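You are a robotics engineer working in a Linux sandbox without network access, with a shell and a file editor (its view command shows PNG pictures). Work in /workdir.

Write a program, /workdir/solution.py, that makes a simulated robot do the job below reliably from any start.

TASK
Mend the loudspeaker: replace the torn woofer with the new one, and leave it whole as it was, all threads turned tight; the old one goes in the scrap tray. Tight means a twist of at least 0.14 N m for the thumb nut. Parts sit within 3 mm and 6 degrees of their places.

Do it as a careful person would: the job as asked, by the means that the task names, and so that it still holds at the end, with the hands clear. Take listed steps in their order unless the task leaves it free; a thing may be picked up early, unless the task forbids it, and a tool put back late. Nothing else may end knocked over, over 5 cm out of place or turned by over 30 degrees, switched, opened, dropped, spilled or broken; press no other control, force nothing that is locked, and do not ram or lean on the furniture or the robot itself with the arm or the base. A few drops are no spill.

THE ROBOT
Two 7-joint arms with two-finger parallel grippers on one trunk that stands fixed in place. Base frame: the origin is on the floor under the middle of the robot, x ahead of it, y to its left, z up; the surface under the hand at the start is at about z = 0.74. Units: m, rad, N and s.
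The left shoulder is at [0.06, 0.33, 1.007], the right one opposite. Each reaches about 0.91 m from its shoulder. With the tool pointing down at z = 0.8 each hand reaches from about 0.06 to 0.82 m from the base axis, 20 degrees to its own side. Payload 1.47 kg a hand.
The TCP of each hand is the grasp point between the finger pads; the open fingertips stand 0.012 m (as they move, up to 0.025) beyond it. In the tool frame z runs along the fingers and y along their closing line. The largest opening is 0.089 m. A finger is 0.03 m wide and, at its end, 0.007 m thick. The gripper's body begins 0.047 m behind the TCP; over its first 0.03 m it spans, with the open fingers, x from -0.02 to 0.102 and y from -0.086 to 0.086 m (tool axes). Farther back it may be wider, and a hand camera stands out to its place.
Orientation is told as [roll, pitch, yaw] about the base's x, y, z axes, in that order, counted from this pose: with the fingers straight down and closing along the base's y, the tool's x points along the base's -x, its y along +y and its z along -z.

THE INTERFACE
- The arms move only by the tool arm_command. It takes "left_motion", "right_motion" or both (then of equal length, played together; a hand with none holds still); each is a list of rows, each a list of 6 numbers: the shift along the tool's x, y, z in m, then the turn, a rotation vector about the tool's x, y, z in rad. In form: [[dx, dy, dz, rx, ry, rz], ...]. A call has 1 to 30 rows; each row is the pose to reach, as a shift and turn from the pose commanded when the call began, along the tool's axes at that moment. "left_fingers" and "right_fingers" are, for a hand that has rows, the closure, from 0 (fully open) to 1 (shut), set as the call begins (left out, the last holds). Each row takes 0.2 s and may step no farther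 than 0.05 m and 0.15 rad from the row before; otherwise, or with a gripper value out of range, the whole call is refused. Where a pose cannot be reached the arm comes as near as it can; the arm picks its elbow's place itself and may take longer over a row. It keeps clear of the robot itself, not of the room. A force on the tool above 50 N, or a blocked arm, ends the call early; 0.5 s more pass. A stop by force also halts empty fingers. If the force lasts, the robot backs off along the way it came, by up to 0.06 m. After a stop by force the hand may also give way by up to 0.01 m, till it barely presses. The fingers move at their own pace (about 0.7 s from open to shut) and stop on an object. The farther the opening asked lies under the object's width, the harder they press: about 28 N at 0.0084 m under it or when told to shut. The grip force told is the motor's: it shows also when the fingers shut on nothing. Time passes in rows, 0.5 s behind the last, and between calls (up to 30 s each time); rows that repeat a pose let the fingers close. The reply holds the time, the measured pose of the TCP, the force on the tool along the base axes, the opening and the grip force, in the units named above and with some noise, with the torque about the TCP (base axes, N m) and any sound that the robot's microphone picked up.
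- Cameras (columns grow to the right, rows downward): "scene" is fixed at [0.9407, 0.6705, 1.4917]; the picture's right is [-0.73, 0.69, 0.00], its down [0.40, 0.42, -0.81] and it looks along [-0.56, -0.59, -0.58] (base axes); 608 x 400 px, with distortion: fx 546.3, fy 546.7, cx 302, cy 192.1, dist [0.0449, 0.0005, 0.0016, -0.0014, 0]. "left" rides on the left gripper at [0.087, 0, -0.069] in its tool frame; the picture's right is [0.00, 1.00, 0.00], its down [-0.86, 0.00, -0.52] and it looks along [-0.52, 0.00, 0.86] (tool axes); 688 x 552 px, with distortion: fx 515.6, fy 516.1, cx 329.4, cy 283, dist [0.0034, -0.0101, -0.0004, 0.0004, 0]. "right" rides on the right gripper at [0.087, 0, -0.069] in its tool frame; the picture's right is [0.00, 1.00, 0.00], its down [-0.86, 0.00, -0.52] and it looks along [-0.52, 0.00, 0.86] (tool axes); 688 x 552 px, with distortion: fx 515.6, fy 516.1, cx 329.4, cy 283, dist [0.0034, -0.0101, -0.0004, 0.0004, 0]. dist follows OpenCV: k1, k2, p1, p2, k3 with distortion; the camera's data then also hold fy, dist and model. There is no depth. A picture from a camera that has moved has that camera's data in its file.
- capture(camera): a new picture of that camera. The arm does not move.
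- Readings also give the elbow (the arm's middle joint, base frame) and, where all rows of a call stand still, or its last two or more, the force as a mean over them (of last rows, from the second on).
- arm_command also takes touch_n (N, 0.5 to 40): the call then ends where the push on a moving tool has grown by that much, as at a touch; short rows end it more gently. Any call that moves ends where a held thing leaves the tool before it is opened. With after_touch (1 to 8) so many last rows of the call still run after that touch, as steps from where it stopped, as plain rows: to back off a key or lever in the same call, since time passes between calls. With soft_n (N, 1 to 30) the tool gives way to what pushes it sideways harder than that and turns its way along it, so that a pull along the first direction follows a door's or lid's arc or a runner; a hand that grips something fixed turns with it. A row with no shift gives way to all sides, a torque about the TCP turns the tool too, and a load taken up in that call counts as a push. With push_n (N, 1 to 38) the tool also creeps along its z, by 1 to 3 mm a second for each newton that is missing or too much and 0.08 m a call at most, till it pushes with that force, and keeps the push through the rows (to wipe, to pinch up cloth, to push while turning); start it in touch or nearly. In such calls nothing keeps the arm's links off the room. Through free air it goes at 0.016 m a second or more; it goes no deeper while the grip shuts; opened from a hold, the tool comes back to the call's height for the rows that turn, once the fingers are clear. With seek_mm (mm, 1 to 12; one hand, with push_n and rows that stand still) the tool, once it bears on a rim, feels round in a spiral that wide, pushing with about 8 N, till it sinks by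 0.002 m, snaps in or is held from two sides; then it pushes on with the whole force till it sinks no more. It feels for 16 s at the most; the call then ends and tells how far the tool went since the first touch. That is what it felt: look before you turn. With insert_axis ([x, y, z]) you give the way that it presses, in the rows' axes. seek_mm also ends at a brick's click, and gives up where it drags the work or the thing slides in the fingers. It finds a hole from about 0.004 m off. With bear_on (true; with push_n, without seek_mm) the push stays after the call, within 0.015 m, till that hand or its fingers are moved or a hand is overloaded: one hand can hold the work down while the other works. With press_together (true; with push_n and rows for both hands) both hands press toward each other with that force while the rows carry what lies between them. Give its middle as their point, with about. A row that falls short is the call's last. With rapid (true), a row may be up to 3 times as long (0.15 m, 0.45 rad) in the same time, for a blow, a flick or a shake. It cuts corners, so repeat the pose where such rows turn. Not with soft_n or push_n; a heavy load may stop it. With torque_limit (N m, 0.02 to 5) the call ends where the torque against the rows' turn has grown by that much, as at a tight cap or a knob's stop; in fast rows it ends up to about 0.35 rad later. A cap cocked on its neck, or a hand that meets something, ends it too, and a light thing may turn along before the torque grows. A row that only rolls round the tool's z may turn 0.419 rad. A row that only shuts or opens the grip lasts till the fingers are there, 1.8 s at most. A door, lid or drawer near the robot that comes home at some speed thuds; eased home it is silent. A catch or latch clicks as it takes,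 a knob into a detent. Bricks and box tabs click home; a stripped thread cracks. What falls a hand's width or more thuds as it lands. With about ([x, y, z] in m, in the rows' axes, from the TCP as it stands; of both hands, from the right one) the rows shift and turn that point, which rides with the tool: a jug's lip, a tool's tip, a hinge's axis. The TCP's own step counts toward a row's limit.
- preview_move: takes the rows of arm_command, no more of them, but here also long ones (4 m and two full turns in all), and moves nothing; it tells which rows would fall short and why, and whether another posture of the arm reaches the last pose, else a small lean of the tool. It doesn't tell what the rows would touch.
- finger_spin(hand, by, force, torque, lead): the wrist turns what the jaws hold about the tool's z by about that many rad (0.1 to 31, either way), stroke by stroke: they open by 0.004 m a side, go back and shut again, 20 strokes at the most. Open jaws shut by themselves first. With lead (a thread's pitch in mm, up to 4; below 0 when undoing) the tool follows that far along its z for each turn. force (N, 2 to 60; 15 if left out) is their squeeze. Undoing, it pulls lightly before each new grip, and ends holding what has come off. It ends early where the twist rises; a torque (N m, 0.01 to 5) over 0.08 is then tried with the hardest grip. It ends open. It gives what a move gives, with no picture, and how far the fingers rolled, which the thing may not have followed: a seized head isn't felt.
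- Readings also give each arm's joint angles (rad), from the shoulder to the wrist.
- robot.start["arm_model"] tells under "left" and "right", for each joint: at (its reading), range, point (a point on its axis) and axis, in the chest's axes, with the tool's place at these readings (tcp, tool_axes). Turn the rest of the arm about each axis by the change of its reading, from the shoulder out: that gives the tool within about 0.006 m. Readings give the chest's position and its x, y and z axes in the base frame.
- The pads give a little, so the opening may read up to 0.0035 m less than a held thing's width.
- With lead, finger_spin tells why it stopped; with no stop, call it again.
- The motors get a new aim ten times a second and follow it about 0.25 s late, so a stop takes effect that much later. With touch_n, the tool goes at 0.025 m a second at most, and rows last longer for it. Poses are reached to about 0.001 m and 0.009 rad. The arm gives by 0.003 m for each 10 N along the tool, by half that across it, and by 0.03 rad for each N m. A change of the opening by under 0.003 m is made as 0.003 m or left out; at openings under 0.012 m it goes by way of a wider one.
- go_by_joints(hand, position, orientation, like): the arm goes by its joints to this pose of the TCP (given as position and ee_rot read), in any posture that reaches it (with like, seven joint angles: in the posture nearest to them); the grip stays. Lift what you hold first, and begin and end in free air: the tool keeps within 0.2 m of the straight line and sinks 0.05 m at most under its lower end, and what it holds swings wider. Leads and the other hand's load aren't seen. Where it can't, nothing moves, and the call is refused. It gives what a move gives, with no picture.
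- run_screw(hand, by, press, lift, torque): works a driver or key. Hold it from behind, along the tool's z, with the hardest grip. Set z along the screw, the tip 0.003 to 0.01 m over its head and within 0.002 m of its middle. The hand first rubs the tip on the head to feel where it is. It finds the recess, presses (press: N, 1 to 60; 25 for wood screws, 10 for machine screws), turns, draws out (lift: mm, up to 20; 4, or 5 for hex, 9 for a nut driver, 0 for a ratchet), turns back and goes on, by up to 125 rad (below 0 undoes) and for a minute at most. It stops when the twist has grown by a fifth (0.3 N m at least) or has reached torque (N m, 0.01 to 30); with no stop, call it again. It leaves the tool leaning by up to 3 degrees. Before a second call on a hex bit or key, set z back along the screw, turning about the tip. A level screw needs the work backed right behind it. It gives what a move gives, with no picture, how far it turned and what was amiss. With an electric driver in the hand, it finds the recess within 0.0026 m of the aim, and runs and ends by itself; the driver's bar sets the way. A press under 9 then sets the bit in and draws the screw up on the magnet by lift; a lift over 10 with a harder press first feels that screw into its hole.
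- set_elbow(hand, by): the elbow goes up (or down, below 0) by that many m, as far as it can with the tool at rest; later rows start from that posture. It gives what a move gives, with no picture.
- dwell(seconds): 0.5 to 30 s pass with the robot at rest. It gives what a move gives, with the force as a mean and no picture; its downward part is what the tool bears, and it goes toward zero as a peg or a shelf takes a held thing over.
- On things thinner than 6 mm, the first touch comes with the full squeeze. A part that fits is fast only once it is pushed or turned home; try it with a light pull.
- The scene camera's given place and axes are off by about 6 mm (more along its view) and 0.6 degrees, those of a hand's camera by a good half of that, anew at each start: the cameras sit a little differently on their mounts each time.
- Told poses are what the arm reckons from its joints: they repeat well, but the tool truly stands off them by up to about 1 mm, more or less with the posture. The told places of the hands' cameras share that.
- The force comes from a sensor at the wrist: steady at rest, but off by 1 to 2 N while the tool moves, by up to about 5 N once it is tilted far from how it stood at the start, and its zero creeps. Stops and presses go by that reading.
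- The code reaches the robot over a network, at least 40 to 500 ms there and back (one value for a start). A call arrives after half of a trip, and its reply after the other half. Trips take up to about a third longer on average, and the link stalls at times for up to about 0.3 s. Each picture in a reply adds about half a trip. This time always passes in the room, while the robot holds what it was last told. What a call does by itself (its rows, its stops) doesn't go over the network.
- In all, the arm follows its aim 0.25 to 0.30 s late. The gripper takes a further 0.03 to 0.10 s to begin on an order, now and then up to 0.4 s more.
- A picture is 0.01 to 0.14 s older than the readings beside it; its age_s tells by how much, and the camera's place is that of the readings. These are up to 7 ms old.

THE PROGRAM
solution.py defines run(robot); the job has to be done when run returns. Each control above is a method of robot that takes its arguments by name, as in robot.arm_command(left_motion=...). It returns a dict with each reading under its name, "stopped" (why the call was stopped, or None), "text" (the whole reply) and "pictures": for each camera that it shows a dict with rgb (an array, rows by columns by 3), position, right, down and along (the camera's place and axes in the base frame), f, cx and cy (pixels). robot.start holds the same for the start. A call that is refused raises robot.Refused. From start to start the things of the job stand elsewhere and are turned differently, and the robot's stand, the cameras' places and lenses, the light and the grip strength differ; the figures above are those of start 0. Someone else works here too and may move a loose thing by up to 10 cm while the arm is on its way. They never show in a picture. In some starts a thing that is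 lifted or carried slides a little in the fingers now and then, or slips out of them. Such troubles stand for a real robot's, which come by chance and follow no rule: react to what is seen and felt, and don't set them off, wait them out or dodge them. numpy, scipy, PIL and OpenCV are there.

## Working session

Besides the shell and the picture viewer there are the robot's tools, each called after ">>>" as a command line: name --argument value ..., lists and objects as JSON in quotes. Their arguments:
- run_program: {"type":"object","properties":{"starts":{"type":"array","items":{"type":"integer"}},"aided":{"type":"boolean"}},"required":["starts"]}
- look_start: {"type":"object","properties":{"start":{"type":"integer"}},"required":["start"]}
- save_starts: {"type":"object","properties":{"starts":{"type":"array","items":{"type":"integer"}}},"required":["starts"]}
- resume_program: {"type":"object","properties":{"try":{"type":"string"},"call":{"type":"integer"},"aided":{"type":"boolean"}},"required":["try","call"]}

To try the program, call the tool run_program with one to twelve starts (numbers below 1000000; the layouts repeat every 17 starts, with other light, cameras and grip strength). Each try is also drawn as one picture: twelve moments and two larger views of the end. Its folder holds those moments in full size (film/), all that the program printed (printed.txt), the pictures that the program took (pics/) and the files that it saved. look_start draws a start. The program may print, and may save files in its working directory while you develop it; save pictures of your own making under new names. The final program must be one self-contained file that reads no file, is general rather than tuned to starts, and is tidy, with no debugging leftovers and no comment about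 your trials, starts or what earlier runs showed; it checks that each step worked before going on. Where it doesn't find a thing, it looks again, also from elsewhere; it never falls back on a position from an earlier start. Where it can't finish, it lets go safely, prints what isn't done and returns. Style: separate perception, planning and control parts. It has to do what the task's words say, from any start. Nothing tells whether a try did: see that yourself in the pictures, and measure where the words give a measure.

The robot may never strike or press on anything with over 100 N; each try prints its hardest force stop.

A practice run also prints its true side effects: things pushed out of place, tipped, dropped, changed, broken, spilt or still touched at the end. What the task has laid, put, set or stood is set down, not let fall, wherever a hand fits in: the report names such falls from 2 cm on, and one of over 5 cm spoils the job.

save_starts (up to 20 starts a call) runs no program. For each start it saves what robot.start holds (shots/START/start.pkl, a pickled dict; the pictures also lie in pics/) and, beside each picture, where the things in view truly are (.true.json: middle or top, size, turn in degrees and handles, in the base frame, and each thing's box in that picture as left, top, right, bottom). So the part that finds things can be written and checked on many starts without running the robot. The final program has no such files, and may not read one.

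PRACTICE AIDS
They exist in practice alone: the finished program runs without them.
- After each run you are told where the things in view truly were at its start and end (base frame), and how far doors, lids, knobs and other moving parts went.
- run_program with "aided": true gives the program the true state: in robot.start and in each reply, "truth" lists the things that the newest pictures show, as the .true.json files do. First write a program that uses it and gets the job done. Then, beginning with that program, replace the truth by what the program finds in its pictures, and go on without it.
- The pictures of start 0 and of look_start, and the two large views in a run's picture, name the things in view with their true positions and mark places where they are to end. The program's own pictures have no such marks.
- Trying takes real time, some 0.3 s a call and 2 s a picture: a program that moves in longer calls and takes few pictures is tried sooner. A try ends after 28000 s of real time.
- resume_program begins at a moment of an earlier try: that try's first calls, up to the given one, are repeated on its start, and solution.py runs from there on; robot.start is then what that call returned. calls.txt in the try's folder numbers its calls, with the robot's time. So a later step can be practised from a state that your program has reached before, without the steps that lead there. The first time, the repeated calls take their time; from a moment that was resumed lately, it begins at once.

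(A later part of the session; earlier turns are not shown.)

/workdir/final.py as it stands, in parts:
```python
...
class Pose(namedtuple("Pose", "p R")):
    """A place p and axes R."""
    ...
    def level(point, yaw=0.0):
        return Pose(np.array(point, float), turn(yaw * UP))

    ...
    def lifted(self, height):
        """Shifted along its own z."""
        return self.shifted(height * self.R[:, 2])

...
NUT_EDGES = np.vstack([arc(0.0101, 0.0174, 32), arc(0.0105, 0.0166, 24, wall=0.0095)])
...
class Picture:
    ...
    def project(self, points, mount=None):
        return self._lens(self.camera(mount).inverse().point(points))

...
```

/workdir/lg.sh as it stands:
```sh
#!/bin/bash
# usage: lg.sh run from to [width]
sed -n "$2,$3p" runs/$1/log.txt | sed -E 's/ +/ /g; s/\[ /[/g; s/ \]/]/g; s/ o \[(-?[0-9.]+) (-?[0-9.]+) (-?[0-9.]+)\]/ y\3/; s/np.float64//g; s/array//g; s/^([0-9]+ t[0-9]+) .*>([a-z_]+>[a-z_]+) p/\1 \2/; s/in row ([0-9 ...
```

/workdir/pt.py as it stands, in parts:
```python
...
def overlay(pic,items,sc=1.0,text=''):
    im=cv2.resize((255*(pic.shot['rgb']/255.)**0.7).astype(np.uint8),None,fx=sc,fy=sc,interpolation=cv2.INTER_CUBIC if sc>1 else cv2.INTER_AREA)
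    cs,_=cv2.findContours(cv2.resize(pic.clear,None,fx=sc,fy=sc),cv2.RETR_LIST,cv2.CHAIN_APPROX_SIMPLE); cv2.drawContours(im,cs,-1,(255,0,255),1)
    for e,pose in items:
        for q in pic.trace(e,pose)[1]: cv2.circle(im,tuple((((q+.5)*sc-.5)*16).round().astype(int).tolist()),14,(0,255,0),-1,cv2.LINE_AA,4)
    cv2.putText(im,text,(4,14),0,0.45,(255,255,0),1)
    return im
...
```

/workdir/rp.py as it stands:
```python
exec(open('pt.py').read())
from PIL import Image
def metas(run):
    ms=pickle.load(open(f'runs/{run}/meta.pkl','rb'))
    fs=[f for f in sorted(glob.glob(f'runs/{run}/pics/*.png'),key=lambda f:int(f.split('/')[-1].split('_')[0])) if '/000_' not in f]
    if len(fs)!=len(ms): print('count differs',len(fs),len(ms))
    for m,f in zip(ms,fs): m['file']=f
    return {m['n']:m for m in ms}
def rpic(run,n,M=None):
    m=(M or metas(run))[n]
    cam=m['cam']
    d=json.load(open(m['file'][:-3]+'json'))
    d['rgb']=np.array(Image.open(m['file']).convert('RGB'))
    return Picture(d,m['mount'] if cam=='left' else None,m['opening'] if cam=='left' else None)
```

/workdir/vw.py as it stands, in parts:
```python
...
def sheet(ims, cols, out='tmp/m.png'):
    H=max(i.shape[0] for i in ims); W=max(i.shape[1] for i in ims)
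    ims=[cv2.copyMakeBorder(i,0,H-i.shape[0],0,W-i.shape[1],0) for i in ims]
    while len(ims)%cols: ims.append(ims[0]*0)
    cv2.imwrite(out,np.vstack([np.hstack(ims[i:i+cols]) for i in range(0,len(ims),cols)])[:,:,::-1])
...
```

```bash
cd /workdir && grep -h "out of reach" runs/009_start10/log.txt | head -2 | cut -c150-900; grep -h "out of reach" runs/009_start*/log.txt | sed -E "s/.*\[.left hand/ /" | cut -c1-200 | sed -E 's/[0-9.]+//g' | sort | uniq -c; grep -h -B1 "pose_in_hand ('.* thumb nut" runs/009_start*/log.txt | grep pose_in_hand | sed -E "s/.*nut', 'p \[[^]]*\] y [-0-9.]+ //; s/array//g; s/np.float64//g; s/ +/ /g; s/true yaw [-0-9.]+//" | awk '{print}' | head -100
```

```text
t hand out of reach, approached as far as the arm can: row 1 (row 1: the arm would meet the robot's body; short by 0.008 m and 0.0 rad)"]

      8   out of reach, approached as far as the arm can: row  (row : the arm is stretched; short by  m and  rad)']
      9   out of reach, approached as far as the arm can: row  (row : the arm would meet the robot's body; short by  m and  rad)"]
     19 TROUBLE  a pose was out of reach
tilt 1.4 | err mm [0. 1.6 1.1]  tilt 0', 'a 0.83', 'change', ([-1.5, 0. , 1.4]), (1.4))
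tilt 4.2 | err mm [-2. 2.5 1.8]  tilt 0', 'a 0.77', 'change', ([-1.9, 0.1, 0.8]), (3.0))
tilt 1.9 | err mm [-0.2 2. 1.3]  tilt 1', 'a 0.80', 'change', ([-1.9, 0.2, 1.6]), (1.9))
tilt 0.7 | err mm [-0.5 1.1 0.4]  tilt 2', 'a 0.80', 'change', ([ 1. , 0.1, -4.4]), (1.0))
tilt 0.9 | err mm [-0.5 1.7 1.4]  tilt 0', 'a 0.82', 'change', ([-1.6, -0.1, 1.7]), (0.9))
tilt 1.5 | err mm [-0.7 2.2 1.3]  tilt 0', 'a 0.82', 'change', ([-0.4, -0.1, -0.1]), (0.6))
tilt 2.5 | err mm [-0.9 3.3 1.5]  tilt 0', 'a 0.85', 'change', ([-2.9, 0.2, 1.8]), (2.5))
tilt 2.0 | err mm [-0.4 2.3 0.6]  tilt 0', 'a 0.78', 'change', ([-2.4, -0. , 1.4]), (1.9))
tilt 1.1 | err mm [0.3 1.2 0.1]  tilt 0', 'a 0.82', 'change', ([-0.6, -0.2, 0.4]), (1.1))
tilt 1.6 | err mm [-0.3 2.4 0.4]  tilt 0', 'a 0.77', 'change', ([-0.9, -0.1, 0.8]), (0.5))
tilt 0.6 | err mm [-0.2 2.3 1.4]  tilt 0', 'a 0.79', 'change', ([-1.7, 0.2, 1.5]), (0.6))
tilt 2.3 | err mm [-2.1 2.2 1.8]  tilt 0', 'a 0.73', 'change', ([-0.9, 0.3, 0.5]), (1.7))
tilt 1.4 | err mm [-1.2 1.8 0.6]  tilt 0', 'a 0.87', 'change', ([-1.4, 0.3, 0.7]), (1.4))
tilt 1.6 | err mm [0.7 2.9 1.9]  tilt 1', 'a 0.61', 'change', ([-1.2, -0.1, 1.6]), (0.5))
tilt 0.6 | err mm [-1. 2.5 1.1]  tilt 0', 'a 0.75', 'change', ([-2.3, 0.3, 1.2]), (0.6))
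tilt 2.1 | err mm [-1.9 2. 0.7]  tilt 0', 'a 0.70', 'change', ([ 0. , 0.3, -0.2]), (1.5))
tilt 0.5 | err mm [0.2 1.1 1.8]  tilt 0', 'a 0.81', 'change', ([-1.2, -0.5, 1.2]), (0.5))
tilt 3.1 | err mm [-0.8 0.5 2. ]  tilt 0', 'a 0.76', 'change', ([-0.7, 0. , -0.1]), (2.4))
tilt 2.0 | err mm [-0.6 1.5 1.2]  tilt 0', 'a 0.79', 'change', ([-1.7, -0.1, 0.6]), (2.0))
tilt 1.9 | err mm [1. 1.6 2.4]  tilt 0', 'a 0.69', 'change', ([-0.8, 0.1, 1.4]), (0.2))
tilt 39.0 | err mm [ 0.7 -1.3 8.2]  tilt 1', 'a 0.83', 'change', ([ 1.7, -0.2, 7.6]), (39.0))
tilt 0.4 | err mm [ 0.3 -0.4 0.2]  tilt 1', 'a 0.73', 'change', ([ 0.2, -0.2, -0. ]), (0.7))
tilt 0.4 | err mm [0.2 2.2 1. ]  tilt 0', 'a 0.91', 'change', ([-1.2, 0.5, 1. ]), (0.4))
tilt 1.0 | err mm [1.2 1.4 1.5]  tilt 0', 'a 0.87', 'change', ([-0.1, 0.3, 0.2]), (0.7))
tilt 1.3 | err mm [0.2 1.9 1.6]  tilt 0', 'a 0.88', 'change', ([-2.4, 0.2, 1.6]), (1.3))
tilt 1.3 | err mm [2.1 1.3 1.2]  tilt 0', 'a 0.92', 'change', ([ 0.1, -0.1, -0.4]), (0.1))
tilt 1.1 | err mm [0.6 2.3 2. ]  tilt 0', 'a 0.88', 'change', ([-2.6, 0.1, 2. ]), (1.1))
tilt 1.0 | err mm [-0.3 2.2 1.6]  tilt 1', 'a 0.71', 'change', ([-1.8, 0.1, 1.3]), (1.0))
tilt 1.1 | err mm [0.2 2.1 1. ]  tilt 0', 'a 0.85', 'change', ([-1.2, 0.4, 1. ]), (1.1))
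tilt 4.3 | err mm [-1.5 2.7 2.7]  tilt 0', 'a 0.81', 'change', ([-2.3, 0.1, 1.4]), (3.3))
tilt 0.3 | err mm [ 0.3 -0.1 -0.5]  tilt 0', 'a 0.78', 'change', ([ 0.4, 0.3, -0.5]), (0.3))
tilt 4.4 | err mm [-1. 3. 2.6]  tilt 0', 'a 0.82', 'change', ([-3.3, 2.1, 2.7]), (4.7))
tilt 3.7 | err mm [-0.1 3.3 2.3]  tilt 1', 'a 0.83', 'change', ([-2.9, 0.3, 2.2]), (7.4))
tilt 2.9 | err mm [-0.8 2.3 2.2]  tilt 3', 'a 0.75', 'change', ([-2. , 1.8, 2.1]), (3.0))
tilt 1.9 | err mm [0. 2.9 2. ]  tilt 0', 'a 0.85', 'change', ([-2. , 2.1, 2. ]), (1.9))
tilt 1.1 | err mm [0.4 0.1 0. ]  tilt 0', 'a 0.70', 'change', ([ 0.5, 0.1, -0.2]), (1.2))
tilt 0.5 | err mm [-0.7 0.7 0.1]  tilt 0', 'a 0.70', 'change', ([-0.7, 0.1, 0.5]), (0.5))
tilt 0.7 | err mm [-0.3 1.4 -0.1]  tilt 1', 'a 0.76', 'change', ([-0.4, -0.1, 0.4]), (0.3))
tilt 0.8 | err mm [0.2 0.9 0.5]  tilt 0', 'a 0.73', 'change', ([-1.1, 0.1, 0.9]), (0.8))
tilt 2.0 | err mm [1.5 1.8 0.8]  tilt 0', 'a 0.78', 'change', ([-0.9, 0.2, 0.7]), (1.2))
tilt 1.6 | err mm [-0.7 1.1 0.6]  tilt 0', 'a 0.88', 'change', ([-1.8, 0.3, 1. ]), (1.6))
tilt 3.9 | err mm [-1.3 0.1 0.1]  tilt 0', 'a 0.77', 'change', ([ 0.8, -0.9, -0.6]), (2.3))
tilt 1.2 | err mm [-0.6 2.5 -0. ]  tilt 0', 'a 0.84', 'change', ([-1.7, 0.4, 1. ]), (1.2))
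tilt 1.7 | err mm [-1.1 2.7 -0.4]  tilt 0', 'a 0.66', 'change', ([-0.1, 0.1, -0.3]), (0.5))
tilt 0.7 | err mm [-1.1 1.3 -0.2]  tilt 0', 'a 0.71', 'change', ([-1.2, 0.3, 0.8]), (0.7))
tilt 0.8 | err mm [0.6 1.9 0.2]  tilt 0', 'a 0.67', 'change', ([-0. , -0. , -0.2]), (0.0))
tilt 1.6 | err mm [-1.6 3.4 1.1]  tilt 0', 'a 0.78', 'change', ([-2.9, 0.3, 2.1]), (1.6))
tilt 34.0 | err mm [-0.6 0.8 5.7]  tilt 0', 'a 0.75', 'change', ([-0.7, 0.2, 6.9]), (34.0))
tilt 0.2 | err mm [1.2 1.1 1.8]  tilt 1', 'a 0.87', 'change', ([-0.8, 0.9, 1. ]), (0.2))
tilt 2.5 | err mm [-0.5 1.6 3. ]  tilt 1', 'a 0.79', 'change', ([-1.7, -0.5, 0.7]), (2.3))
tilt 0.2 | err mm [-0. 1. 1.9]  tilt 0', 'a 0.81', 'change', ([-1. , 0.4, 1. ]), (0.2))
tilt 1.7 | err mm [1. 2.6 2. ]  tilt 1', 'a 0.77', 'change', ([-1.3, 0.4, 0.3]), (1.4))
tilt 0.7 | err mm [0.9 1.4 2.2]  tilt 0', 'a 0.74', 'change', ([-1.4, 0.6, 1.4]), (0.7))
tilt 0.7 | err mm [2.6 0.9 2.1]  tilt 1', 'a 0.89', 'change', ([-1. , 0.1, 0.2]), (1.4))
tilt 0.8 | err mm [0.5 0.8 0.1]  tilt 0', 'a 0.64', 'change', ([-1.1, 0.4, 0.6]), (0.8))
tilt 1.4 | err mm [-0.5 2.6 1.3]  tilt 0', 'a 0.70', 'change', ([-0.8, -0. , 0.8]), (0.5))
tilt 46.6 | err mm [ 0.2 -4.5 6.9]  tilt 0', 'a 0.75', 'change', ([ 4.5, -0.6, 7.4]), (46.6))
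tilt 0.5 | err mm [ 0.5 0.3 -0.8]  tilt 0', 'a 0.72', 'change', ([-0.6, 0.3, 3.1]), (0.7))
tilt 0.3 | err mm [0.1 0.2 0. ]  tilt 0', 'a 0.81', 'change', ([-0.4, -0. , 0.5]), (0.3))
tilt 2.2 | err mm [3.4 1.8 2.9]  tilt 1', 'a 0.82', 'change', ([-2.7, -2.2, 2.6]), (2.2))
tilt 2.7 | err mm [-0.3 3.5 2.2]  tilt 1', 'a 0.77', 'change', ([ 0.5, -2.8, 2.7]), (2.7))
tilt 2.5 | err mm [2.3 2.4 1.7]  tilt 1', 'a 0.78', 'change', ([ 0.6, -2.8, 2.4]), (2.3))
tilt 0.6 | err mm [-0.3 1.2 -0.6]  tilt 0', 'a 0.73', 'change', ([ 0.8, -0.3, -0.1]), (0.6))
tilt 2.2 | err mm [2.4 2. 0.7]  tilt 0', 'a 0.76', 'change', ([ 1.5, -1.4, 2. ]), (1.3))
tilt 0.2 | err mm [-0.3 1.9 0.9]  tilt 0', 'a 0.75', 'change', ([0.9, 0. , 1.4]), (0.2))
tilt 1.7 | err mm [1.2 1.1 0.5]  tilt 0', 'a 0.72', 'change', ([0.5, 0.1, 0.1]), (1.2))
tilt 1.9 | err mm [-0.6 0.6 1. ]  tilt 0', 'a 0.61', 'change', ([-0.8, 0.4, 1.5]), (1.9))
tilt 0.8 | err mm [-0.2 1.3 0.9]  tilt 0', 'a 0.68', 'change', ([-0.6, -0.3, -0.7]), (1.1))
tilt 1.2 | err mm [ 0.3 0.6 -0. ]  tilt 0', 'a 0.80', 'change', ([-0.2, 0.4, -0.1]), (1.2))
tilt 0.3 | err mm [0.5 1.9 1.6]  tilt 0', 'a 0.83', 'change', ([-1.8, 0.1, 2. ]), (1.3))
tilt 0.4 | err mm [-0.8 0.4 0.6]  tilt 0', 'a 0.68', 'change', ([-0.5, 0. , 0.5]), (0.4))
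tilt 1.8 | err mm [ 0.5 -0.1 -0. ]  tilt 0', 'a 0.78', 'change', ([ 0.2, -0.1, -0.2]), (1.4))
tilt 2.7 | err mm [-0. 1.3 0.7]  tilt 0', 'a 0.74', 'change', ([-1.2, 0.5, 0.6]), (2.7))
tilt 4.5 | err mm [-1.3 1.6 1. ]  tilt 0', 'a 0.75', 'change', ([-0.7, 0.3, 0. ]), (1.8))
tilt 2.0 | err mm [0.6 0.3 1.4]  tilt 0', 'a 0.78', 'change', ([-0.6, 0.1, 1.3]), (2.0))
tilt 1.2 | err mm [ 0. 0.4 -0.1]  tilt 0', 'a 0.72', 'change', ([ 0.2, 0.5, -1.5]), (1.2))
tilt 0.6 | err mm [-0.5 0.6 1.1]  tilt 0', 'a 0.89', 'change', ([-1. , 0.1, 0.9]), (0.6))
tilt 1.5 | err mm [-0.2 0.3 0.8]  tilt 0', 'a 0.74', 'change', ([-0.3, 0.1, -0.2]), (0.6))
tilt 38.9 | err mm [ 1.7 -1.7 6.8]  tilt 0', 'a 0.80', 'change', ([1.9, 0.1, 6.6]), (38.9))
tilt 0.2 | err mm [1.1 0.3 1. ]  tilt 0', 'a 0.63', 'change', ([-1.2, 0.5, 0.9]), (0.5))
tilt 0.9 | err mm [0.4 0.6 0.2]  tilt 0', 'a 0.87', 'change', ([-0.8, 0.3, 0. ]), (0.9))
tilt 1.9 | err mm [ 0.2 0.8 -0.2]  tilt 0', 'a 0.79', 'change', ([-0.1, 0.1, 0.3]), (1.1))
tilt 0.5 | err mm [-1.4 -0.3 0.3]  tilt 0', 'a 0.77', 'change', ([-0.7, -0.3, 0.5]), (0.5))
tilt 1.0 | err mm [-1.6 2.1 1.9]  tilt 0', 'a 0.84', 'change', ([-1.7, 0.1, 1. ]), (0.5))
tilt 1.7 | err mm [-1.1 1.4 1.6]  tilt 0', 'a 0.78', 'change', ([-1.8, -0.2, 1.8]), (1.7))
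tilt 2.3 | err mm [1.7 1.1 2.2]  tilt 1', 'a 0.82', 'change', ([ 0.1, -0.5, 0.1]), (0.2))
tilt 1.3 | err mm [-1. 1.3 0.9]  tilt 0', 'a 0.88', 'change', ([-1.8, 0.1, 1.1]), (1.3))
tilt 0.3 | err mm [-1.1 -0.2 0.3]  tilt 0', 'a 0.77', 'change', ([ 0.8, 0.1, -0.5]), (1.6))
```

```bash
cd /workdir && cat > t15.py <<'E'
exec(open('rp.py').read())
ims=[]
for run,n in (('009_start20',518),('009_start20',523),('009_start18',559),('009_start18',584),('009_start10',361),('009_start10',390),('009_start29',523),('009_start32',386)):
    M=metas(run); m=M[n]; pic=rpic(run,n,M); hand=Pose(*m['pose'])
    hold=Pose(*m['load'][1]) if m['load'] else Pose.level([0,0,-0.032])
    e=hand@hold
    c=pic.project(e.lifted(0.009).p).round().astype(int)
    im=overlay(pic,[(NUT_EDGES,e)] if len(ims)%2 else [],2.0)
    ims.append(im[2*c[1]-150:2*c[1]+150,2*c[0]-150:2*c[0]+150]); print(run,n,(1000*hold.p).round(1),m['opening'],c)
sheet(ims,4)
E
python3 t15.py
```

```text
009_start20 518 [  0.   0. -32.] 0.0216 [327 418]
009_start20 523 [  0.1   0.  -31.8] 0.0216 [327 419]
009_start18 559 [  0.1   0.  -32.2] 0.0216 [325 401]
009_start18 584 [ -0.1   0.  -32.1] 0.0209 [326 402]
009_start10 361 [ -0.2   0.  -32.1] 0.0207 [334 391]
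009_start10 390 [ -0.5   0.  -32.3] 0.0207 [334 390]
009_start29 523 [ -0.1   0.  -31.8] 0.0208 [341 400]
009_start32 386 [  0.1   0.  -32.1] 0.0207 [343 387]
```

View /workdir/tmp/m.png

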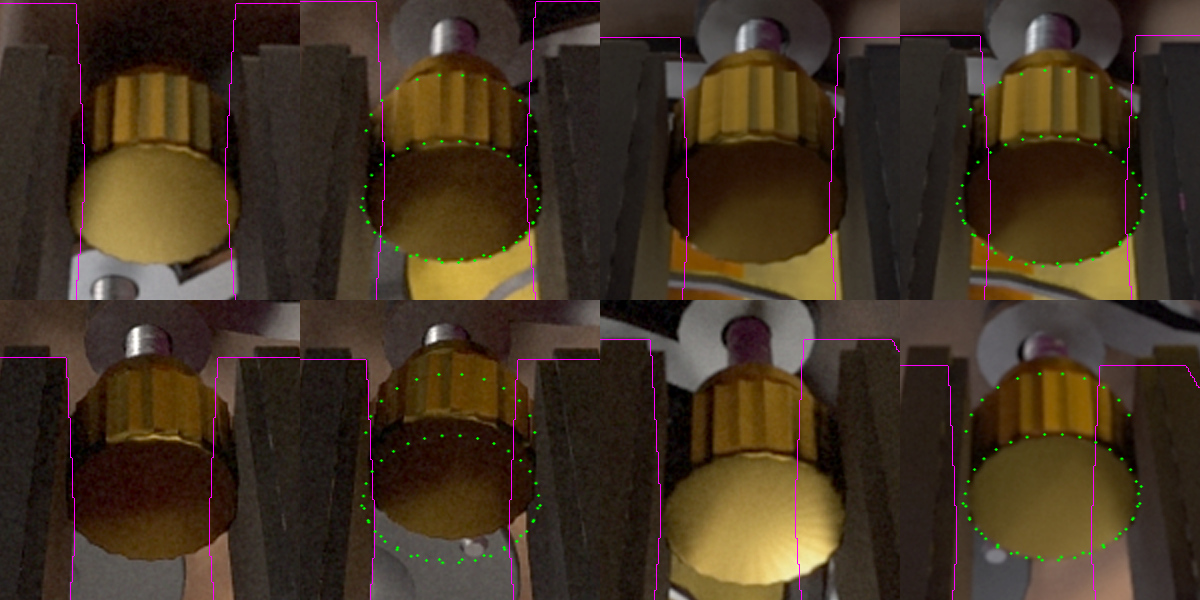

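```bash
cd /workdir && ./lg.sh 009_start18 218 240 170 | grep -v " pic \|nut_on_stud"; echo ---29; ./lg.sh 009_start29 52 72 170 | grep -v " pic \|nut_on_stud"; echo ---7;  ./lg.sh 009_start7 432 475 210 | grep -v " pic \|nut_on_stud"
```

```text
173 t366 regrip>fingers [0.4946 0.1506 0.905] y-0.623 F [-0.19 -0.08 -0.56] Mz 0.01 w 0.0276 q7 2.871 
174 t369 undo>regrip [0.4942 0.1508 0.9045] y1.342 F [-0.2 0.8 -0.1] Mz 0.01 w 0.0276 q7 -1.424 
175 t370 grip>fingers [0.4944 0.151 0.9047] y1.34 F [-2.1 -0.16 0.39] Mz 0.02 w 0.0216 q7 -1.426 
176 t373 undo>stroke [0.4955 0.1484 0.9054] y-0.623 F [2.2 -5.1 -0.2] Mz 0.0 w 0.0216 q7 2.873 
177 t374 lifts_off>feel [0.4955 0.1484 0.9054] y-0.62 F [0.7 -2. -0.4] Mz 0.03 w 0.0216 q7 2.876 STOP row 3 (left hand): the force on the tool changed by as much 
178 t376 regrip>fingers [0.4947 0.151 0.9055] y-0.628 F [-0.15 -0.16 -0.49] Mz 0.01 w 0.0276 q7 2.869 
179 t380 undo>regrip [0.4945 0.152 0.9054] y1.341 F [-0.2 0.3 -0.2] Mz 0.01 w 0.0276 q7 -1.424 
180 t381 grip>fingers [0.4948 0.1519 0.9055] y1.341 F [0.4 0.36 -0.24] Mz 0.02 w 0.0209 q7 -1.424 
181 t384 undo>stroke [0.4962 0.148 0.9056] y-0.621 F [6.1 -7.3 -0.4] Mz -0.01 w 0.0209 q7 2.873 
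182 t385 lifts_off>feel [0.4954 0.1485 0.9057] y-0.618 F [-1.3 0.9 -0.1] Mz 0.03 w 0.0209 q7 2.878 STOP row 3 (left hand): the force on the tool changed by as much 
183 t386 regrip>fingers [0.4954 0.1484 0.9058] y-0.619 F [-0.79 0.43 -0.25] Mz 0.0 w 0.0276 q7 2.876 
184 t390 undo>regrip [0.4952 0.1493 0.9052] y1.342 F [-0.6 0.1 0.] Mz 0.01 w 0.0276 q7 -1.431 
185 t391 grip>fingers [0.4933 0.1495 0.9049] y1.342 F [-3.69 1.22 1.28] Mz 0.01 w 0.0216 q7 -1.429 
186 t394 undo>stroke [0.493 0.1506 0.9055] y-0.618 F [-5.2 2.6 0.2] Mz -0.01 w 0.0216 q7 2.876 
187 t395 lifts_off>feel [0.4931 0.1506 0.9055] y-0.616 F [-5.2 1.8 0.4] Mz 0.0 w 0.0216 q7 2.88 STOP row 3 (left hand): the force on the tool changed by as much 
188 t396 regrip>fingers [0.4931 0.1506 0.9056] y-0.615 F [-0.82 0.56 -0.15] Mz 0.01 w 0.0276 q7 2.882 
189 t400 undo>regrip [0.4973 0.1481 0.9129] y1.339 F [-6.4 3.2 12.8] Mz 0.0 w 0.0288 q7 -1.433 
TROUBLE 189 the fingers met something on the way to the third thumb nut
190 t402 two_views>view [0.4972 0.1486 0.9729] y1.339 F [-0.3 0.4 -0.3] Mz 0.01 w 0.0276 q7 -1.412 
191 t402 two_views>view [0.5202 0.095 0.9799] y1.363 F [-0.3 0.2 -0.7] Mz 0.0 w 0.0888 q7 -1.34 
193 t407 two_views>view [0.5167 0.089 0.9803] y-2.318 F [-0.3 0.8 0.3] Mz 0.01 w 0.0888 q7 1.264 
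---29
35 t96 undo>take_hold [0.6021 0.0152 0.9799] y1.021 F [0.1 0. 0.] Mz 0.0 w 0.0284 q7 -1.44 
36 t98 undo>take_hold [0.599 0.008 0.9794] y0.615 F [0. 0.1 -0.2] Mz 0.01 w 0.0284 q7 -1.801 
37 t99 undo>take_hold [0.5998 0.0087 0.9337] y0.618 F [0.1 -0.4 0.2] Mz 0.0 w 0.0284 q7 -1.784 
38 t100 take_hold>settle [0.5997 0.0084 0.9241] y0.618 F [0. -0.3 0.3] Mz -0.01 w 0.0284 q7 -1.78 
39 t101 take_hold>zero_the_sensor [0.5997 0.0082 0.9244] y0.616 F [-0.03 -0.12 0.07] Mz 0.0 w 0.0284 q7 -1.78 
40 t103 take_hold>feel [0.5996 0.0085 0.9041] y0.618 F [0. 0. 0.2] Mz 0.01 w 0.0284 q7 -1.773 
41 t104 take_hold>settle [0.5995 0.0084 0.9042] y0.616 F [-0.05 0.02 0.05] Mz 0.01 w 0.0284 q7 -1.773 
42 t105 grip>fingers [0.5995 0.0084 0.9043] y0.616 F [-0.03 0.02 0.08] Mz -0.03 w 0.0208 q7 -1.773 
43 t108 undo>stroke [0.5993 0.0072 0.905] y-0.972 F [-1.9 -1.6 0.4] Mz 0.02 w 0.0208 q7 2.625 
44 t110 lifts_off>feel [0.5993 0.0072 0.905] y-0.974 F [-0.7 -1.4 0.1] Mz 0.0 w 0.0208 q7 2.623 STOP row 4 (left hand): the force on the tool changed by as much 
45 t111 regrip>fingers [0.5999 0.008 0.9052] y-0.974 F [-0.16 -0.67 0.01] Mz -0.01 w 0.0276 q7 2.621 
46 t115 undo>regrip [0.6004 0.0093 0.9034] y0.621 F [0. -0.2 0.3] Mz -0.01 w 0.0276 q7 -1.787 
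47 t116 grip>fingers [0.5999 0.0087 0.904] y0.621 F [0.3 -0.61 -0.05] Mz -0.01 w 0.0208 q7 -1.789 
48 t119 undo>stroke [0.5998 0.0068 0.9051] y-0.96 F [-0.7 -2.7 0.1] Mz -0.03 w 0.0204 q7 2.621 
49 t120 lifts_off>feel [0.5998 0.0068 0.9051] y-0.957 F [0.2 -2.6 -0.2] Mz 0.03 w 0.0204 q7 2.623 STOP row 4 (left hand): the force on the tool changed by as much 
50 t121 regrip>fingers [0.6004 0.0081 0.9059] y-0.965 F [-0.13 -2.22 0.] Mz -0.01 w 0.0272 q7 2.62 
51 t125 undo>regrip [0.6008 0.0106 0.9114] y0.609 F [-1.9 1.5 9.9] Mz 0.05 w 0.028 q7 -1.81 
TROUBLE 51 the fingers met something on the way to the first thumb nut
52 t127 two_views>view [0.6011 0.0109 0.9718] y0.607 F [0.2 -0.1 -0.2] Mz -0.01 w 0.0276 q7 -1.836 
53 t129 two_views>view [0.6194 0.0707 0.98] y1.4 F [0.1 0. 0.] Mz -0.01 w 0.0888 q7 -1.194 
---7
330 t702 close_on>settle [0.7068 0.3951 0.7918] y-3.047 F [-0.86 -0.36 -0.11] Mz -0.01 w 0.0336 q7 0.019 
331 t703 close_on>settle [0.7063 0.3945 0.7914] y-3.053 F [-0.7 -0.2 0.1] Mz -0.01 w 0.0336 q7 0.012 
332 t704 grip>fingers [0.7064 0.3948 0.7913] y-3.053 F [-0.88 -0.58 0.01] Mz -0.01 w 0.0224 q7 0.014 
 # close_on ('guard', 'moved', ([-0.2, -0.1, -0.]))
 # pose_in_hand ('guard', 'p [0.7067 0.3946 0.7392] y -115.1 tilt 0.4 | err mm [-0.3 -1.7 -1.3] true yaw -115.0 tilt 0', 'a 0.80', 'change', ([0.1, 0.2, -0.4]), (0.4))
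334 t707 pick>feel [0.7061 0.3948 0.8075] y-3.053 F [-0.8 -0.5 -0.5] Mz -0.02 w 0.0224 q7 0.012 
335 t709 seat>carry [0.7052 0.3949 0.9432] y-3.053 F [-0.9 -0.5 -0.6] Mz -0.02 w 0.0224 q7 0.005 
336 t711 seat>carry [0.6205 0.2001 0.9429] y-3.082 F [-0.8 -0.4 -0.7] Mz -0.02 w 0.0224 q7 0.323 
 # pose_in_hand ('guard', 'p [0.6209 0.2003 0.8909] y -116.9 tilt 0.5 | err mm [-1.3 -0.9 -0.6] true yaw -117.0 tilt 0', 'a 0.83', 'change', ([-0.4, -0.2, 0.1]), (0.2))
 # check_hold False
338 t713 seat>feel [0.6205 0.2001 0.9291] y-3.086 F [-0.8 -0.3 -0.4] Mz -0.01 w 0.0224 q7 0.321 
 # pose_in_hand ('guard', 'p [0.6209 0.2002 0.8772] y -116.9 tilt 0.4 | err mm [-1.3 -1.1 -1.3] true yaw -117.0 tilt 0', 'a 0.86', 'change', ([-0.3, -0.1, 0.3]), (0.1))
 # check_hold False
340 t715 seat>settle [0.6207 0.2001 0.9296] y-3.086 F [-0.86 -0.25 -0.29] Mz -0.01 w 0.0224 q7 0.321 
341 t716 seat>settle [0.6209 0.2004 0.9307] y-3.077 F [-1. -0.4 -0.3] Mz -0.01 w 0.0224 q7 0.33 
342 t716 seat>settle [0.6217 0.1994 0.9308] y-3.077 F [-1. -0.3 -0.3] Mz -0.01 w 0.0224 q7 0.33 
343 t717 seat>settle [0.6207 0.2003 0.9301] y-3.086 F [-0.9 -0.4 -0.3] Mz -0.01 w 0.0224 q7 0.321 
344 t718 seat>settle [0.6213 0.1996 0.9313] y-3.077 F [-1. -0.3 -0.5] Mz -0.01 w 0.0224 q7 0.335 
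345 t720 seat>feel [0.6218 0.1994 0.9294] y-3.077 F [-1.2 -0.6 0.5] Mz -0.02 w 0.0224 q7 0.335 STOP row 6 (left hand): the force on the tool changed by as much 
346 t729 fit>seat p [0.6254 0.1979 0.9262] y-3.086 F [-0.1 -0.41 7.27] Mz -0.01 w 0.0224 q7 0.323 STOP row 3 (left hand): it sank and bears again, or is held from ['the left tool went since the first touch: [0.
TROUBLE 346 the guard does not go down over the studs
347 t730 set_down>carry [0.6258 0.1979 0.9435] y-3.086 F [-0.9 -0.5 -0.7] Mz -0.01 w 0.0224 q7 0.321 
348 t733 set_down>carry [0.7066 0.3951 0.9431] y-3.056 F [-0.8 -0.4 0.1] Mz -0.01 w 0.0224 q7 -0.003 
349 t735 set_down>carry [0.7076 0.3946 0.8273] y-3.056 F [-0.8 -0.2 -0.3] Mz -0.01 w 0.0224 q7 0.0 
 # pose_in_hand ('guard', 'p [0.7061 0.3945 0.7724] y -113.1 tilt 3.5 | err mm [-1.7 -1.9 -0.1] true yaw -113.0 tilt 4', 'a 0.83', 'change', ([0.8, -2.1, -2.8]), (3.6))
 # check_hold SLID
351 t736 set_down>carry [0.7058 0.3938 0.8289] y-3.091 F [-0.8 -0.3 -0.4] Mz -0.01 w 0.0224 q7 -0.026 
352 t738 set_down>feel [0.706 0.394 0.8013] y-3.091 F [-1. -0.2 -0.2] Mz 0.0 w 0.0224 q7 -0.024 
353 t741 lower_on>feel [0.7063 0.3938 0.7944] y-3.091 F [-1.2 -0.4 0.7] Mz -0.01 w 0.0224 q7 -0.024 STOP row 11 (left hand): the force on the tool changed by as muc 
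354 t742 let_go>fingers [0.7063 0.3937 0.7943] y-3.091 F [-1. -0.38 0.24] Mz 0.0 w 0.0332 q7 -0.024 
355 t743 set_down>let_go [0.7034 0.3941 0.8294] y-3.091 F [-1.1 -0.3 -0.1] Mz -0.01 w 0.0332 q7 -0.028 
356 t746 two_views>view [0.7037 0.3939 0.9791] y-3.091 F [-0.9 -0.4 0.] Mz 0.0 w 0.0332 q7 -0.035 
357 t749 two_views>view [0.6213 0.2038 0.98] y1.613 F [-0.8 -0.6 0.1] Mz -0.01 w 0.0888 q7 -1.222 
359 t754 two_views>view [0.6199 0.1972 0.9798] y-2.065 F [-1.2 -0.5 -0.3] Mz -0.01 w 0.0888 q7 1.311 
 # recognise ('cabinet', 'p [0.6212 0.1996 0.8618] y -116.5 tilt 0.0 | err mm [-0.9 -0.8 -0.2] true yaw -117.0 tilt 0', 0.96)
```

```bash
cd /workdir && ./lg.sh 009_start29 312 365 200 | grep -v " pic \|nut_on_stud"; grep -c "sank\|seek" runs/009_*/log.txt; grep -n "preview" ex*.py base.py | head; grep -rh "preview" runs/00[1-7]*/log.txt 2>/dev/null | head -3 | cut -c1-400
```

```text
 # recognise ('guard', 'p [0.6189 0.0666 0.8657] y -107.8 tilt 0.3 | err mm [0.7 -0.1 0.2] true yaw -108.0 tilt 0', 0.91)
245 t518 pick>close_on [0.619 0.0669 0.9797] y-2.929 F [0. -0.5 -0.3] Mz 0.0 w 0.0336 q7 0.623 
246 t519 pick>close_on [0.6192 0.0672 0.9583] y-2.93 F [-0.2 -0.5 -0.3] Mz -0.01 w 0.0336 q7 0.618 
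248 t520 close_on>settle [0.6195 0.0669 0.9434] y-2.93 F [-0.1 -0.3 -0.2] Mz -0.01 w 0.0336 q7 0.618 
249 t521 close_on>settle [0.6187 0.0661 0.9415] y-2.93 F [0. -0.4 -0.4] Mz -0.01 w 0.0336 q7 0.627 
250 t522 close_on>settle [0.6186 0.0662 0.9429] y-2.93 F [-0.1 -0.4 -0.3] Mz 0.0 w 0.0336 q7 0.62 
251 t523 close_on>settle [0.6195 0.067 0.9427] y-2.93 F [-0.1 -0.4 -0.3] Mz -0.01 w 0.0336 q7 0.618 
252 t524 close_on>settle [0.6187 0.0663 0.9424] y-2.931 F [-0.3 -0.4 -0.5] Mz 0.0 w 0.0336 q7 0.625 
253 t526 close_on>feel [0.6188 0.0663 0.9172] y-2.931 F [-0.1 -0.5 -0.2] Mz 0.0 w 0.0336 q7 0.623 
254 t527 close_on>settle [0.6189 0.0663 0.9176] y-2.931 F [-0.04 -0.55 -0.18] Mz 0.0 w 0.0336 q7 0.625 
255 t528 grip>fingers [0.619 0.0665 0.9167] y-2.93 F [-0.4 0.06 0.13] Mz 0.04 w 0.0224 q7 0.628 
 # close_on ('guard', 'moved', ([0.2, -0.2, -0.]))
 # pose_in_hand ('guard', 'p [0.6188 0.0662 0.8651] y -107.8 tilt 0.6 | err mm [0.6 0.5 -1.4] true yaw -108.0 tilt 0', 'a 0.79', 'change', ([0.8, 0.1, -0.6]), (0.6))
257 t531 pick>feel [0.6194 0.0663 0.9332] y-2.93 F [-0.1 -0.2 -0.6] Mz 0.0 w 0.0224 q7 0.627 
258 t533 set_down>carry [0.6191 0.0657 0.9424] y-2.93 F [-0.1 -0.6 -0.4] Mz 0.0 w 0.0 q7 0.628 STOP row 1 (left hand): the held thing left the tool 
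TROUBLE 258 the guard slipped out of the fingers
259 t534 free_hand>fingers p [0.6191 0.0657 0.9424] y-2.93 F [-0.08 -0.45 -0.34] Mz -0.01 w 0.028 q7 0.628 
260 t535 two_views>view [0.6188 0.0663 0.9796] y-2.93 F [-0.2 -0.7 -0.8] Mz -0.01 w 0.028 q7 0.63 
261 t536 two_views>view [0.6169 0.0625 1.0096] y-2.283 F [-0.2 -0.5 -0.3] Mz -0.01 w 0.0888 q7 1.257 
263 t541 two_views>view [0.6198 0.0704 1.0098] y1.397 F [-0.2 -0.4 -0.6] Mz 0.0 w 0.0888 q7 -1.246 
 # recognise ('guard', '[(([0.6178, 0.0668, 0.8745]), -105.0, 0)]', None)
265 t549 survey>view [0.6092 0.1009 1.0697] y-1.836 F [-0.4 -0.2 -0.6] Mz -0.01 w 0.0888 q7 1.651 
266 t550 survey>view [0.607 0.1064 1.0813] y-1.284 F [-0.2 -0.2 -0.3] Mz -0.01 w 0.0888 q7 2.18 
268 t558 two_views>view [0.6163 0.0646 0.9925] y-2.283 F [-0.2 -0.5 -0.4] Mz 0.0 w 0.0888 q7 1.272 
270 t563 two_views>view [0.6195 0.0715 0.9922] y1.396 F [0.9 -0.5 0.] Mz -0.01 w 0.0888 q7 -1.243 
 # recognise ('guard', 'p [0.6186 0.0672 0.8745] y 15.4 tilt 0.2 | err mm [0.8 0.5 0.] true yaw -105.0 tilt 0', 0.92)
272 t570 survey>view [0.6407 0.2144 1.0621] y-1.85 F [0. -0.2 -0.1] Mz 0.0 w 0.0888 q7 1.433 
273 t572 survey>view [0.6464 0.2528 1.0816] y-1.025 F [0.1 -0.6 -0.5] Mz -0.01 w 0.0888 q7 2.162 
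 # free_place [0.7085 0.2571 0.7395]
275 t575 two_views>view [0.616 0.0642 0.9801] y-2.285 F [0.1 -0.2 0.1] Mz -0.01 w 0.0888 q7 1.278 
277 t580 two_views>view [0.6184 0.071 0.9799] y1.401 F [0. -0.4 -0.5] Mz 0.0 w 0.0888 q7 -1.215 
 # recognise ('cabinet', 'p [0.6188 0.0671 0.8615] y -107.7 tilt 0.0 | err mm [0.8 0.2 -0.5] true yaw -108.0 tilt 0', 0.95)
 # cabinet_exactly ('p [0.6188 0.0671 0.8615] y -107.7 tilt 0.0 | err mm [0.8 0.2 -0.5] true yaw -108.0 tilt 0', ([0., 0., 0.]))
 # recognise ('guard', 'p [0.6187 0.0674 0.8744] y 15.4 tilt 0.2 | err mm [0.9 0.6 -0.1] true yaw -105.0 tilt 0', 0.91)
279 t592 pick>close_on [0.6188 0.0671 0.9794] y-2.871 F [-0.1 -0.5 -0.5] Mz -0.01 w 0.0336 q7 0.712 
280 t592 pick>close_on [0.6193 0.0675 0.9666] y-2.871 F [0. -0.3 -0.3] Mz -0.01 w 0.0336 q7 0.695 
282 t594 close_on>settle [0.6182 0.0683 0.9514] y-2.873 F [-0.3 -0.6 -0.2] Mz 0.0 w 0.0336 q7 0.693 
283 t594 close_on>settle [0.6188 0.0673 0.9511] y-2.871 F [0. -0.4 -0.3] Mz 0.0 w 0.0336 q7 0.7 
284 t597 close_on>feel [0.619 0.0675 0.9261] y-2.873 F [-0.1 -0.5 -0.1] Mz 0.0 w 0.0336 q7 0.7 
285 t597 close_on>settle [0.619 0.0675 0.9261] y-2.871 F [-0.18 -0.44 -0.21] Mz 0.01 w 0.0336 q7 0.7 
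runs/009_start10/log.txt:0
runs/009_start13/log.txt:0
runs/009_start14/log.txt:0
runs/009_start17/log.txt:0
runs/009_start18/log.txt:0
runs/009_start2/log.txt:0
runs/009_start20/log.txt:0
runs/009_start25/log.txt:1
runs/009_start29/log.txt:0
runs/009_start32/log.txt:1
runs/009_start33/log.txt:0
runs/009_start7/log.txt:2
ex2.py:21:            log(r, robot.preview_move(left_motion=[[float(v) for v in d]+[0,0,0]])['text'])
```

```bash
cd /workdir && for s in 10 14 7 2; do grep -B1 "SLID" runs/009_start$s/log.txt | grep pose_in | sed -E "s/array//g; s/np.float64//g; s/ +/ /g" | cut -c1-220; echo; done;  grep -h "pose_in_hand ('[gnt][ueo][awr]" runs/009_start*/log.txt | sed -E "s/.*pose_in_hand \('(.....).*err mm/\1/; s/array//g; s/np.float64//g; s/ +/ /g; s/true yaw [-0-9.]+//" | awk 'NR%3==0' | head -50
```

```text
 # pose_in_hand ('torn woofer', 'p [ 0.3668 -0.2114 0.8275] y -59.4 tilt 0.1 | err mm [ 0.4 0.6 -0.2] true yaw -59.0 tilt 0', 'a 0.96', 'change', ([-0. , -0.1, -5.8]), (0.2))
 # pose_in_hand ('first thumb nut', 'p [0.383 0.0595 0.8818] y -35.9 tilt 4.2 | err mm [-2. 2.5 1.8] true yaw 69.0 tilt 0', 'a 0.77', 'change', ([-1.9, 0.1, 0.8]), (3.0))
 # pose_in_hand ('first thumb nut', 'p [0.3855 0.0581 0.8764] y -42.2 tilt 0.7 | err mm [-0.5 1.1 0.4] true yaw 63.0 tilt 2', 'a 0.80', 'change', ([ 1. , 0.1, -4.4]), (1.0))
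 # pose_in_hand ('second thumb nut', 'p [0.3866 0.1673 0.8796] y -85.7 tilt 2.0 | err mm [-0.4 2.3 0.6] true yaw 155.0 tilt 0', 'a 0.78', 'change', ([-2.4, -0. , 1.4]), (1.9))

 # pose_in_hand ('guard', 'p [0.6967 0.3761 0.7745] y 5.2 tilt 0.2 | err mm [-0.3 -0.3 -1. ] true yaw 5.0 tilt 0', 'a 0.82', 'change', ([-0.6, 0.2, -1.8]), (0.1))

 # pose_in_hand ('guard', 'p [0.7061 0.3945 0.7724] y -113.1 tilt 3.5 | err mm [-1.7 -1.9 -0.1] true yaw -113.0 tilt 4', 'a 0.83', 'change', ([ 0.8, -2.1, -2.8]), (3.6))


torn [-0.1 0.1 -0.1]  tilt 0', 'a 0.90', 'change', ([-0.5, 0.3, -0.2]), (0.1))
new w [ 0.3 1. -0.5]  tilt 0', 'a 0.85', 'change', ([ 0.1, -0.2, 0.3]), (0.2))
guard [-0.2 0.4 -1.2]  tilt 0', 'a 0.82', 'change', ([ 0.1, -0.1, 0.6]), (0.0))
guard [ 0.1 0. -0.3]  tilt 0', 'a 0.88', 'change', ([-0.3, -0.4, 0.2]), (0.2))
new w [-0.2 0. 0.1]  tilt 0', 'a 0.96', 'change', ([-0. , 0.1, -0.4]), (0.2))
guard [-0.1 0.3 -0.7]  tilt 0', 'a 0.84', 'change', ([-0.2, -0.1, -0.5]), (0.5))
torn [-0.6 -0.2 -0.1]  tilt 0', 'a 0.92', 'change', ([-0.3, 0.1, -0.6]), (0.2))
new w [ 0.2 0.8 -0.4]  tilt 0', 'a 0.90', 'change', ([-0.1, 0.1, 0. ]), (0.3))
guard [-0.5 0.1 -0.6]  tilt 0', 'a 0.84', 'change', ([-0. , -0.1, 0.3]), (0.5))
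torn [0.4 0.1 1. ]  tilt 0', 'a 0.91', 'change', ([ 0.1, -0.1, -0.4]), (0.3))
new w [-0.4 -0.1 0.5]  tilt 0', 'a 0.91', 'change', ([-0.1, -0.3, -0.2]), (0.2))
guard [0.1 0.4 0.3]  tilt 0', 'a 0.90', 'change', ([-0.2, -0.2, 0.4]), (0.2))
guard [ 0.5 1. -1.1]  tilt 1', 'a 0.83', 'change', ([-0. , -0.4, -0.6]), (0.3))
new w [0.9 0.9 0. ]  tilt 0', 'a 0.97', 'change', ([ 0.1, -0.3, -0.2]), (0.1))
guard [ 0.3 0.3 -1.4]  tilt 0', 'a 0.82', 'change', ([ 0.4, -0.8, -1. ]), (0.5))
guard [-0.4 0.1 -1. ]  tilt 0', 'a 0.83', 'change', ([ 0.6, -0.4, -0.4]), (0.4))
torn [ 0.6 -0.1 -0.6]  tilt 0', 'a 0.97', 'change', ([-0.2, 0.3, 0.5]), (0.3))
new w [ 0. 0.2 -0.8]  tilt 0', 'a 0.88', 'change', ([-0.2, 0.2, -0.1]), (0.2))
guard [-0.6 -0.4 -1. ]  tilt 0', 'a 0.89', 'change', ([ 0.1, -0.2, 0.2]), (0.2))
torn [-0.6 0.9 -1. ]  tilt 0', 'a 0.89', 'change', ([-0.2, 0.2, -0.5]), (0.1))
new w [ 0.1 1.3 -1.6]  tilt 0', 'a 0.89', 'change', ([ 0.1, -0.4, -0.1]), (0.2))
guard [-0.1 0.8 -2. ]  tilt 0', 'a 0.85', 'change', ([-0. , -0.4, 0.1]), (0.6))
guard [0.6 0.5 0.2]  tilt 0', 'a 0.85', 'change', ([ 0. , -0.5, -0.5]), (0.3))
new w [ 0.6 -0.5 -0.1]  tilt 0', 'a 0.95', 'change', ([ 0.3, -0.3, -0.1]), (0.4))
guard [0.3 0. 0.4]  tilt 0', 'a 0.84', 'change', ([ 0.1, -0. , 0.4]), (0.3))
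guard [ 0.6 0.5 -1.4]  tilt 0', 'a 0.79', 'change', ([ 0.8, 0.1, -0.6]), (0.6))
torn [ 0.5 0.4 -0.5]  tilt 0', 'a 0.86', 'change', ([-0.1, 0. , -0.2]), (0.1))
new w [ 0.2 1. -1.6]  tilt 1', 'a 0.89', 'change', ([-0., -0., 0.]), (0.1))
guard [ 0.4 0. -0.4]  tilt 0', 'a 0.85', 'change', ([-0.2, 0.8, 0.4]), (0.3))
guard [-0.3 -0.2 -0.4]  tilt 0', 'a 0.84', 'change', ([ 0.2, -0.7, -1.2]), (0.2))
new w [ 0.4 -0.1 0.3]  tilt 0', 'a 0.95', 'change', ([ 0.1, 0. , -0.3]), (0.1))
guard [ 0.6 -0.4 -0.5]  tilt 0', 'a 0.85', 'change', ([-0.4, 0.2, 0.5]), (0.2))
guard [-0.6 -0.8 -0.5]  tilt 0', 'a 0.89', 'change', ([ 0.4, -0.3, -0.5]), (0.5))
torn [-0.4 -0.8 -0.5]  tilt 0', 'a 0.93', 'change', ([ 0.4, -0.1, -0.1]), (0.2))
new w [ 0.5 -0.4 -0.2]  tilt 0', 'a 0.94', 'change', ([-0.4, 0.3, 0.4]), (0.2))
guard [-0.2 -0.2 -0.2]  tilt 0', 'a 0.89', 'change', ([-0.6, 0.3, 0.6]), (0.5))
torn [-0.7 -1.7 -0.5]  tilt 0', 'a 0.86', 'change', ([ 0.2, -0.2, -0.3]), (0.1))
new w [-0.6 -0.4 -1.2]  tilt 0', 'a 0.89', 'change', ([ 0.5, -0.7, -0.4]), (0.0))
guard [-1.3 -0.9 -0.6]  tilt 0', 'a 0.83', 'change', ([-0.4, -0.2, 0.1]), (0.2))
guard [-0.9 -1.1 -1.3]  tilt 0', 'a 0.78', 'change', ([0. , 0.4, 0.5]), (0.5))
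```

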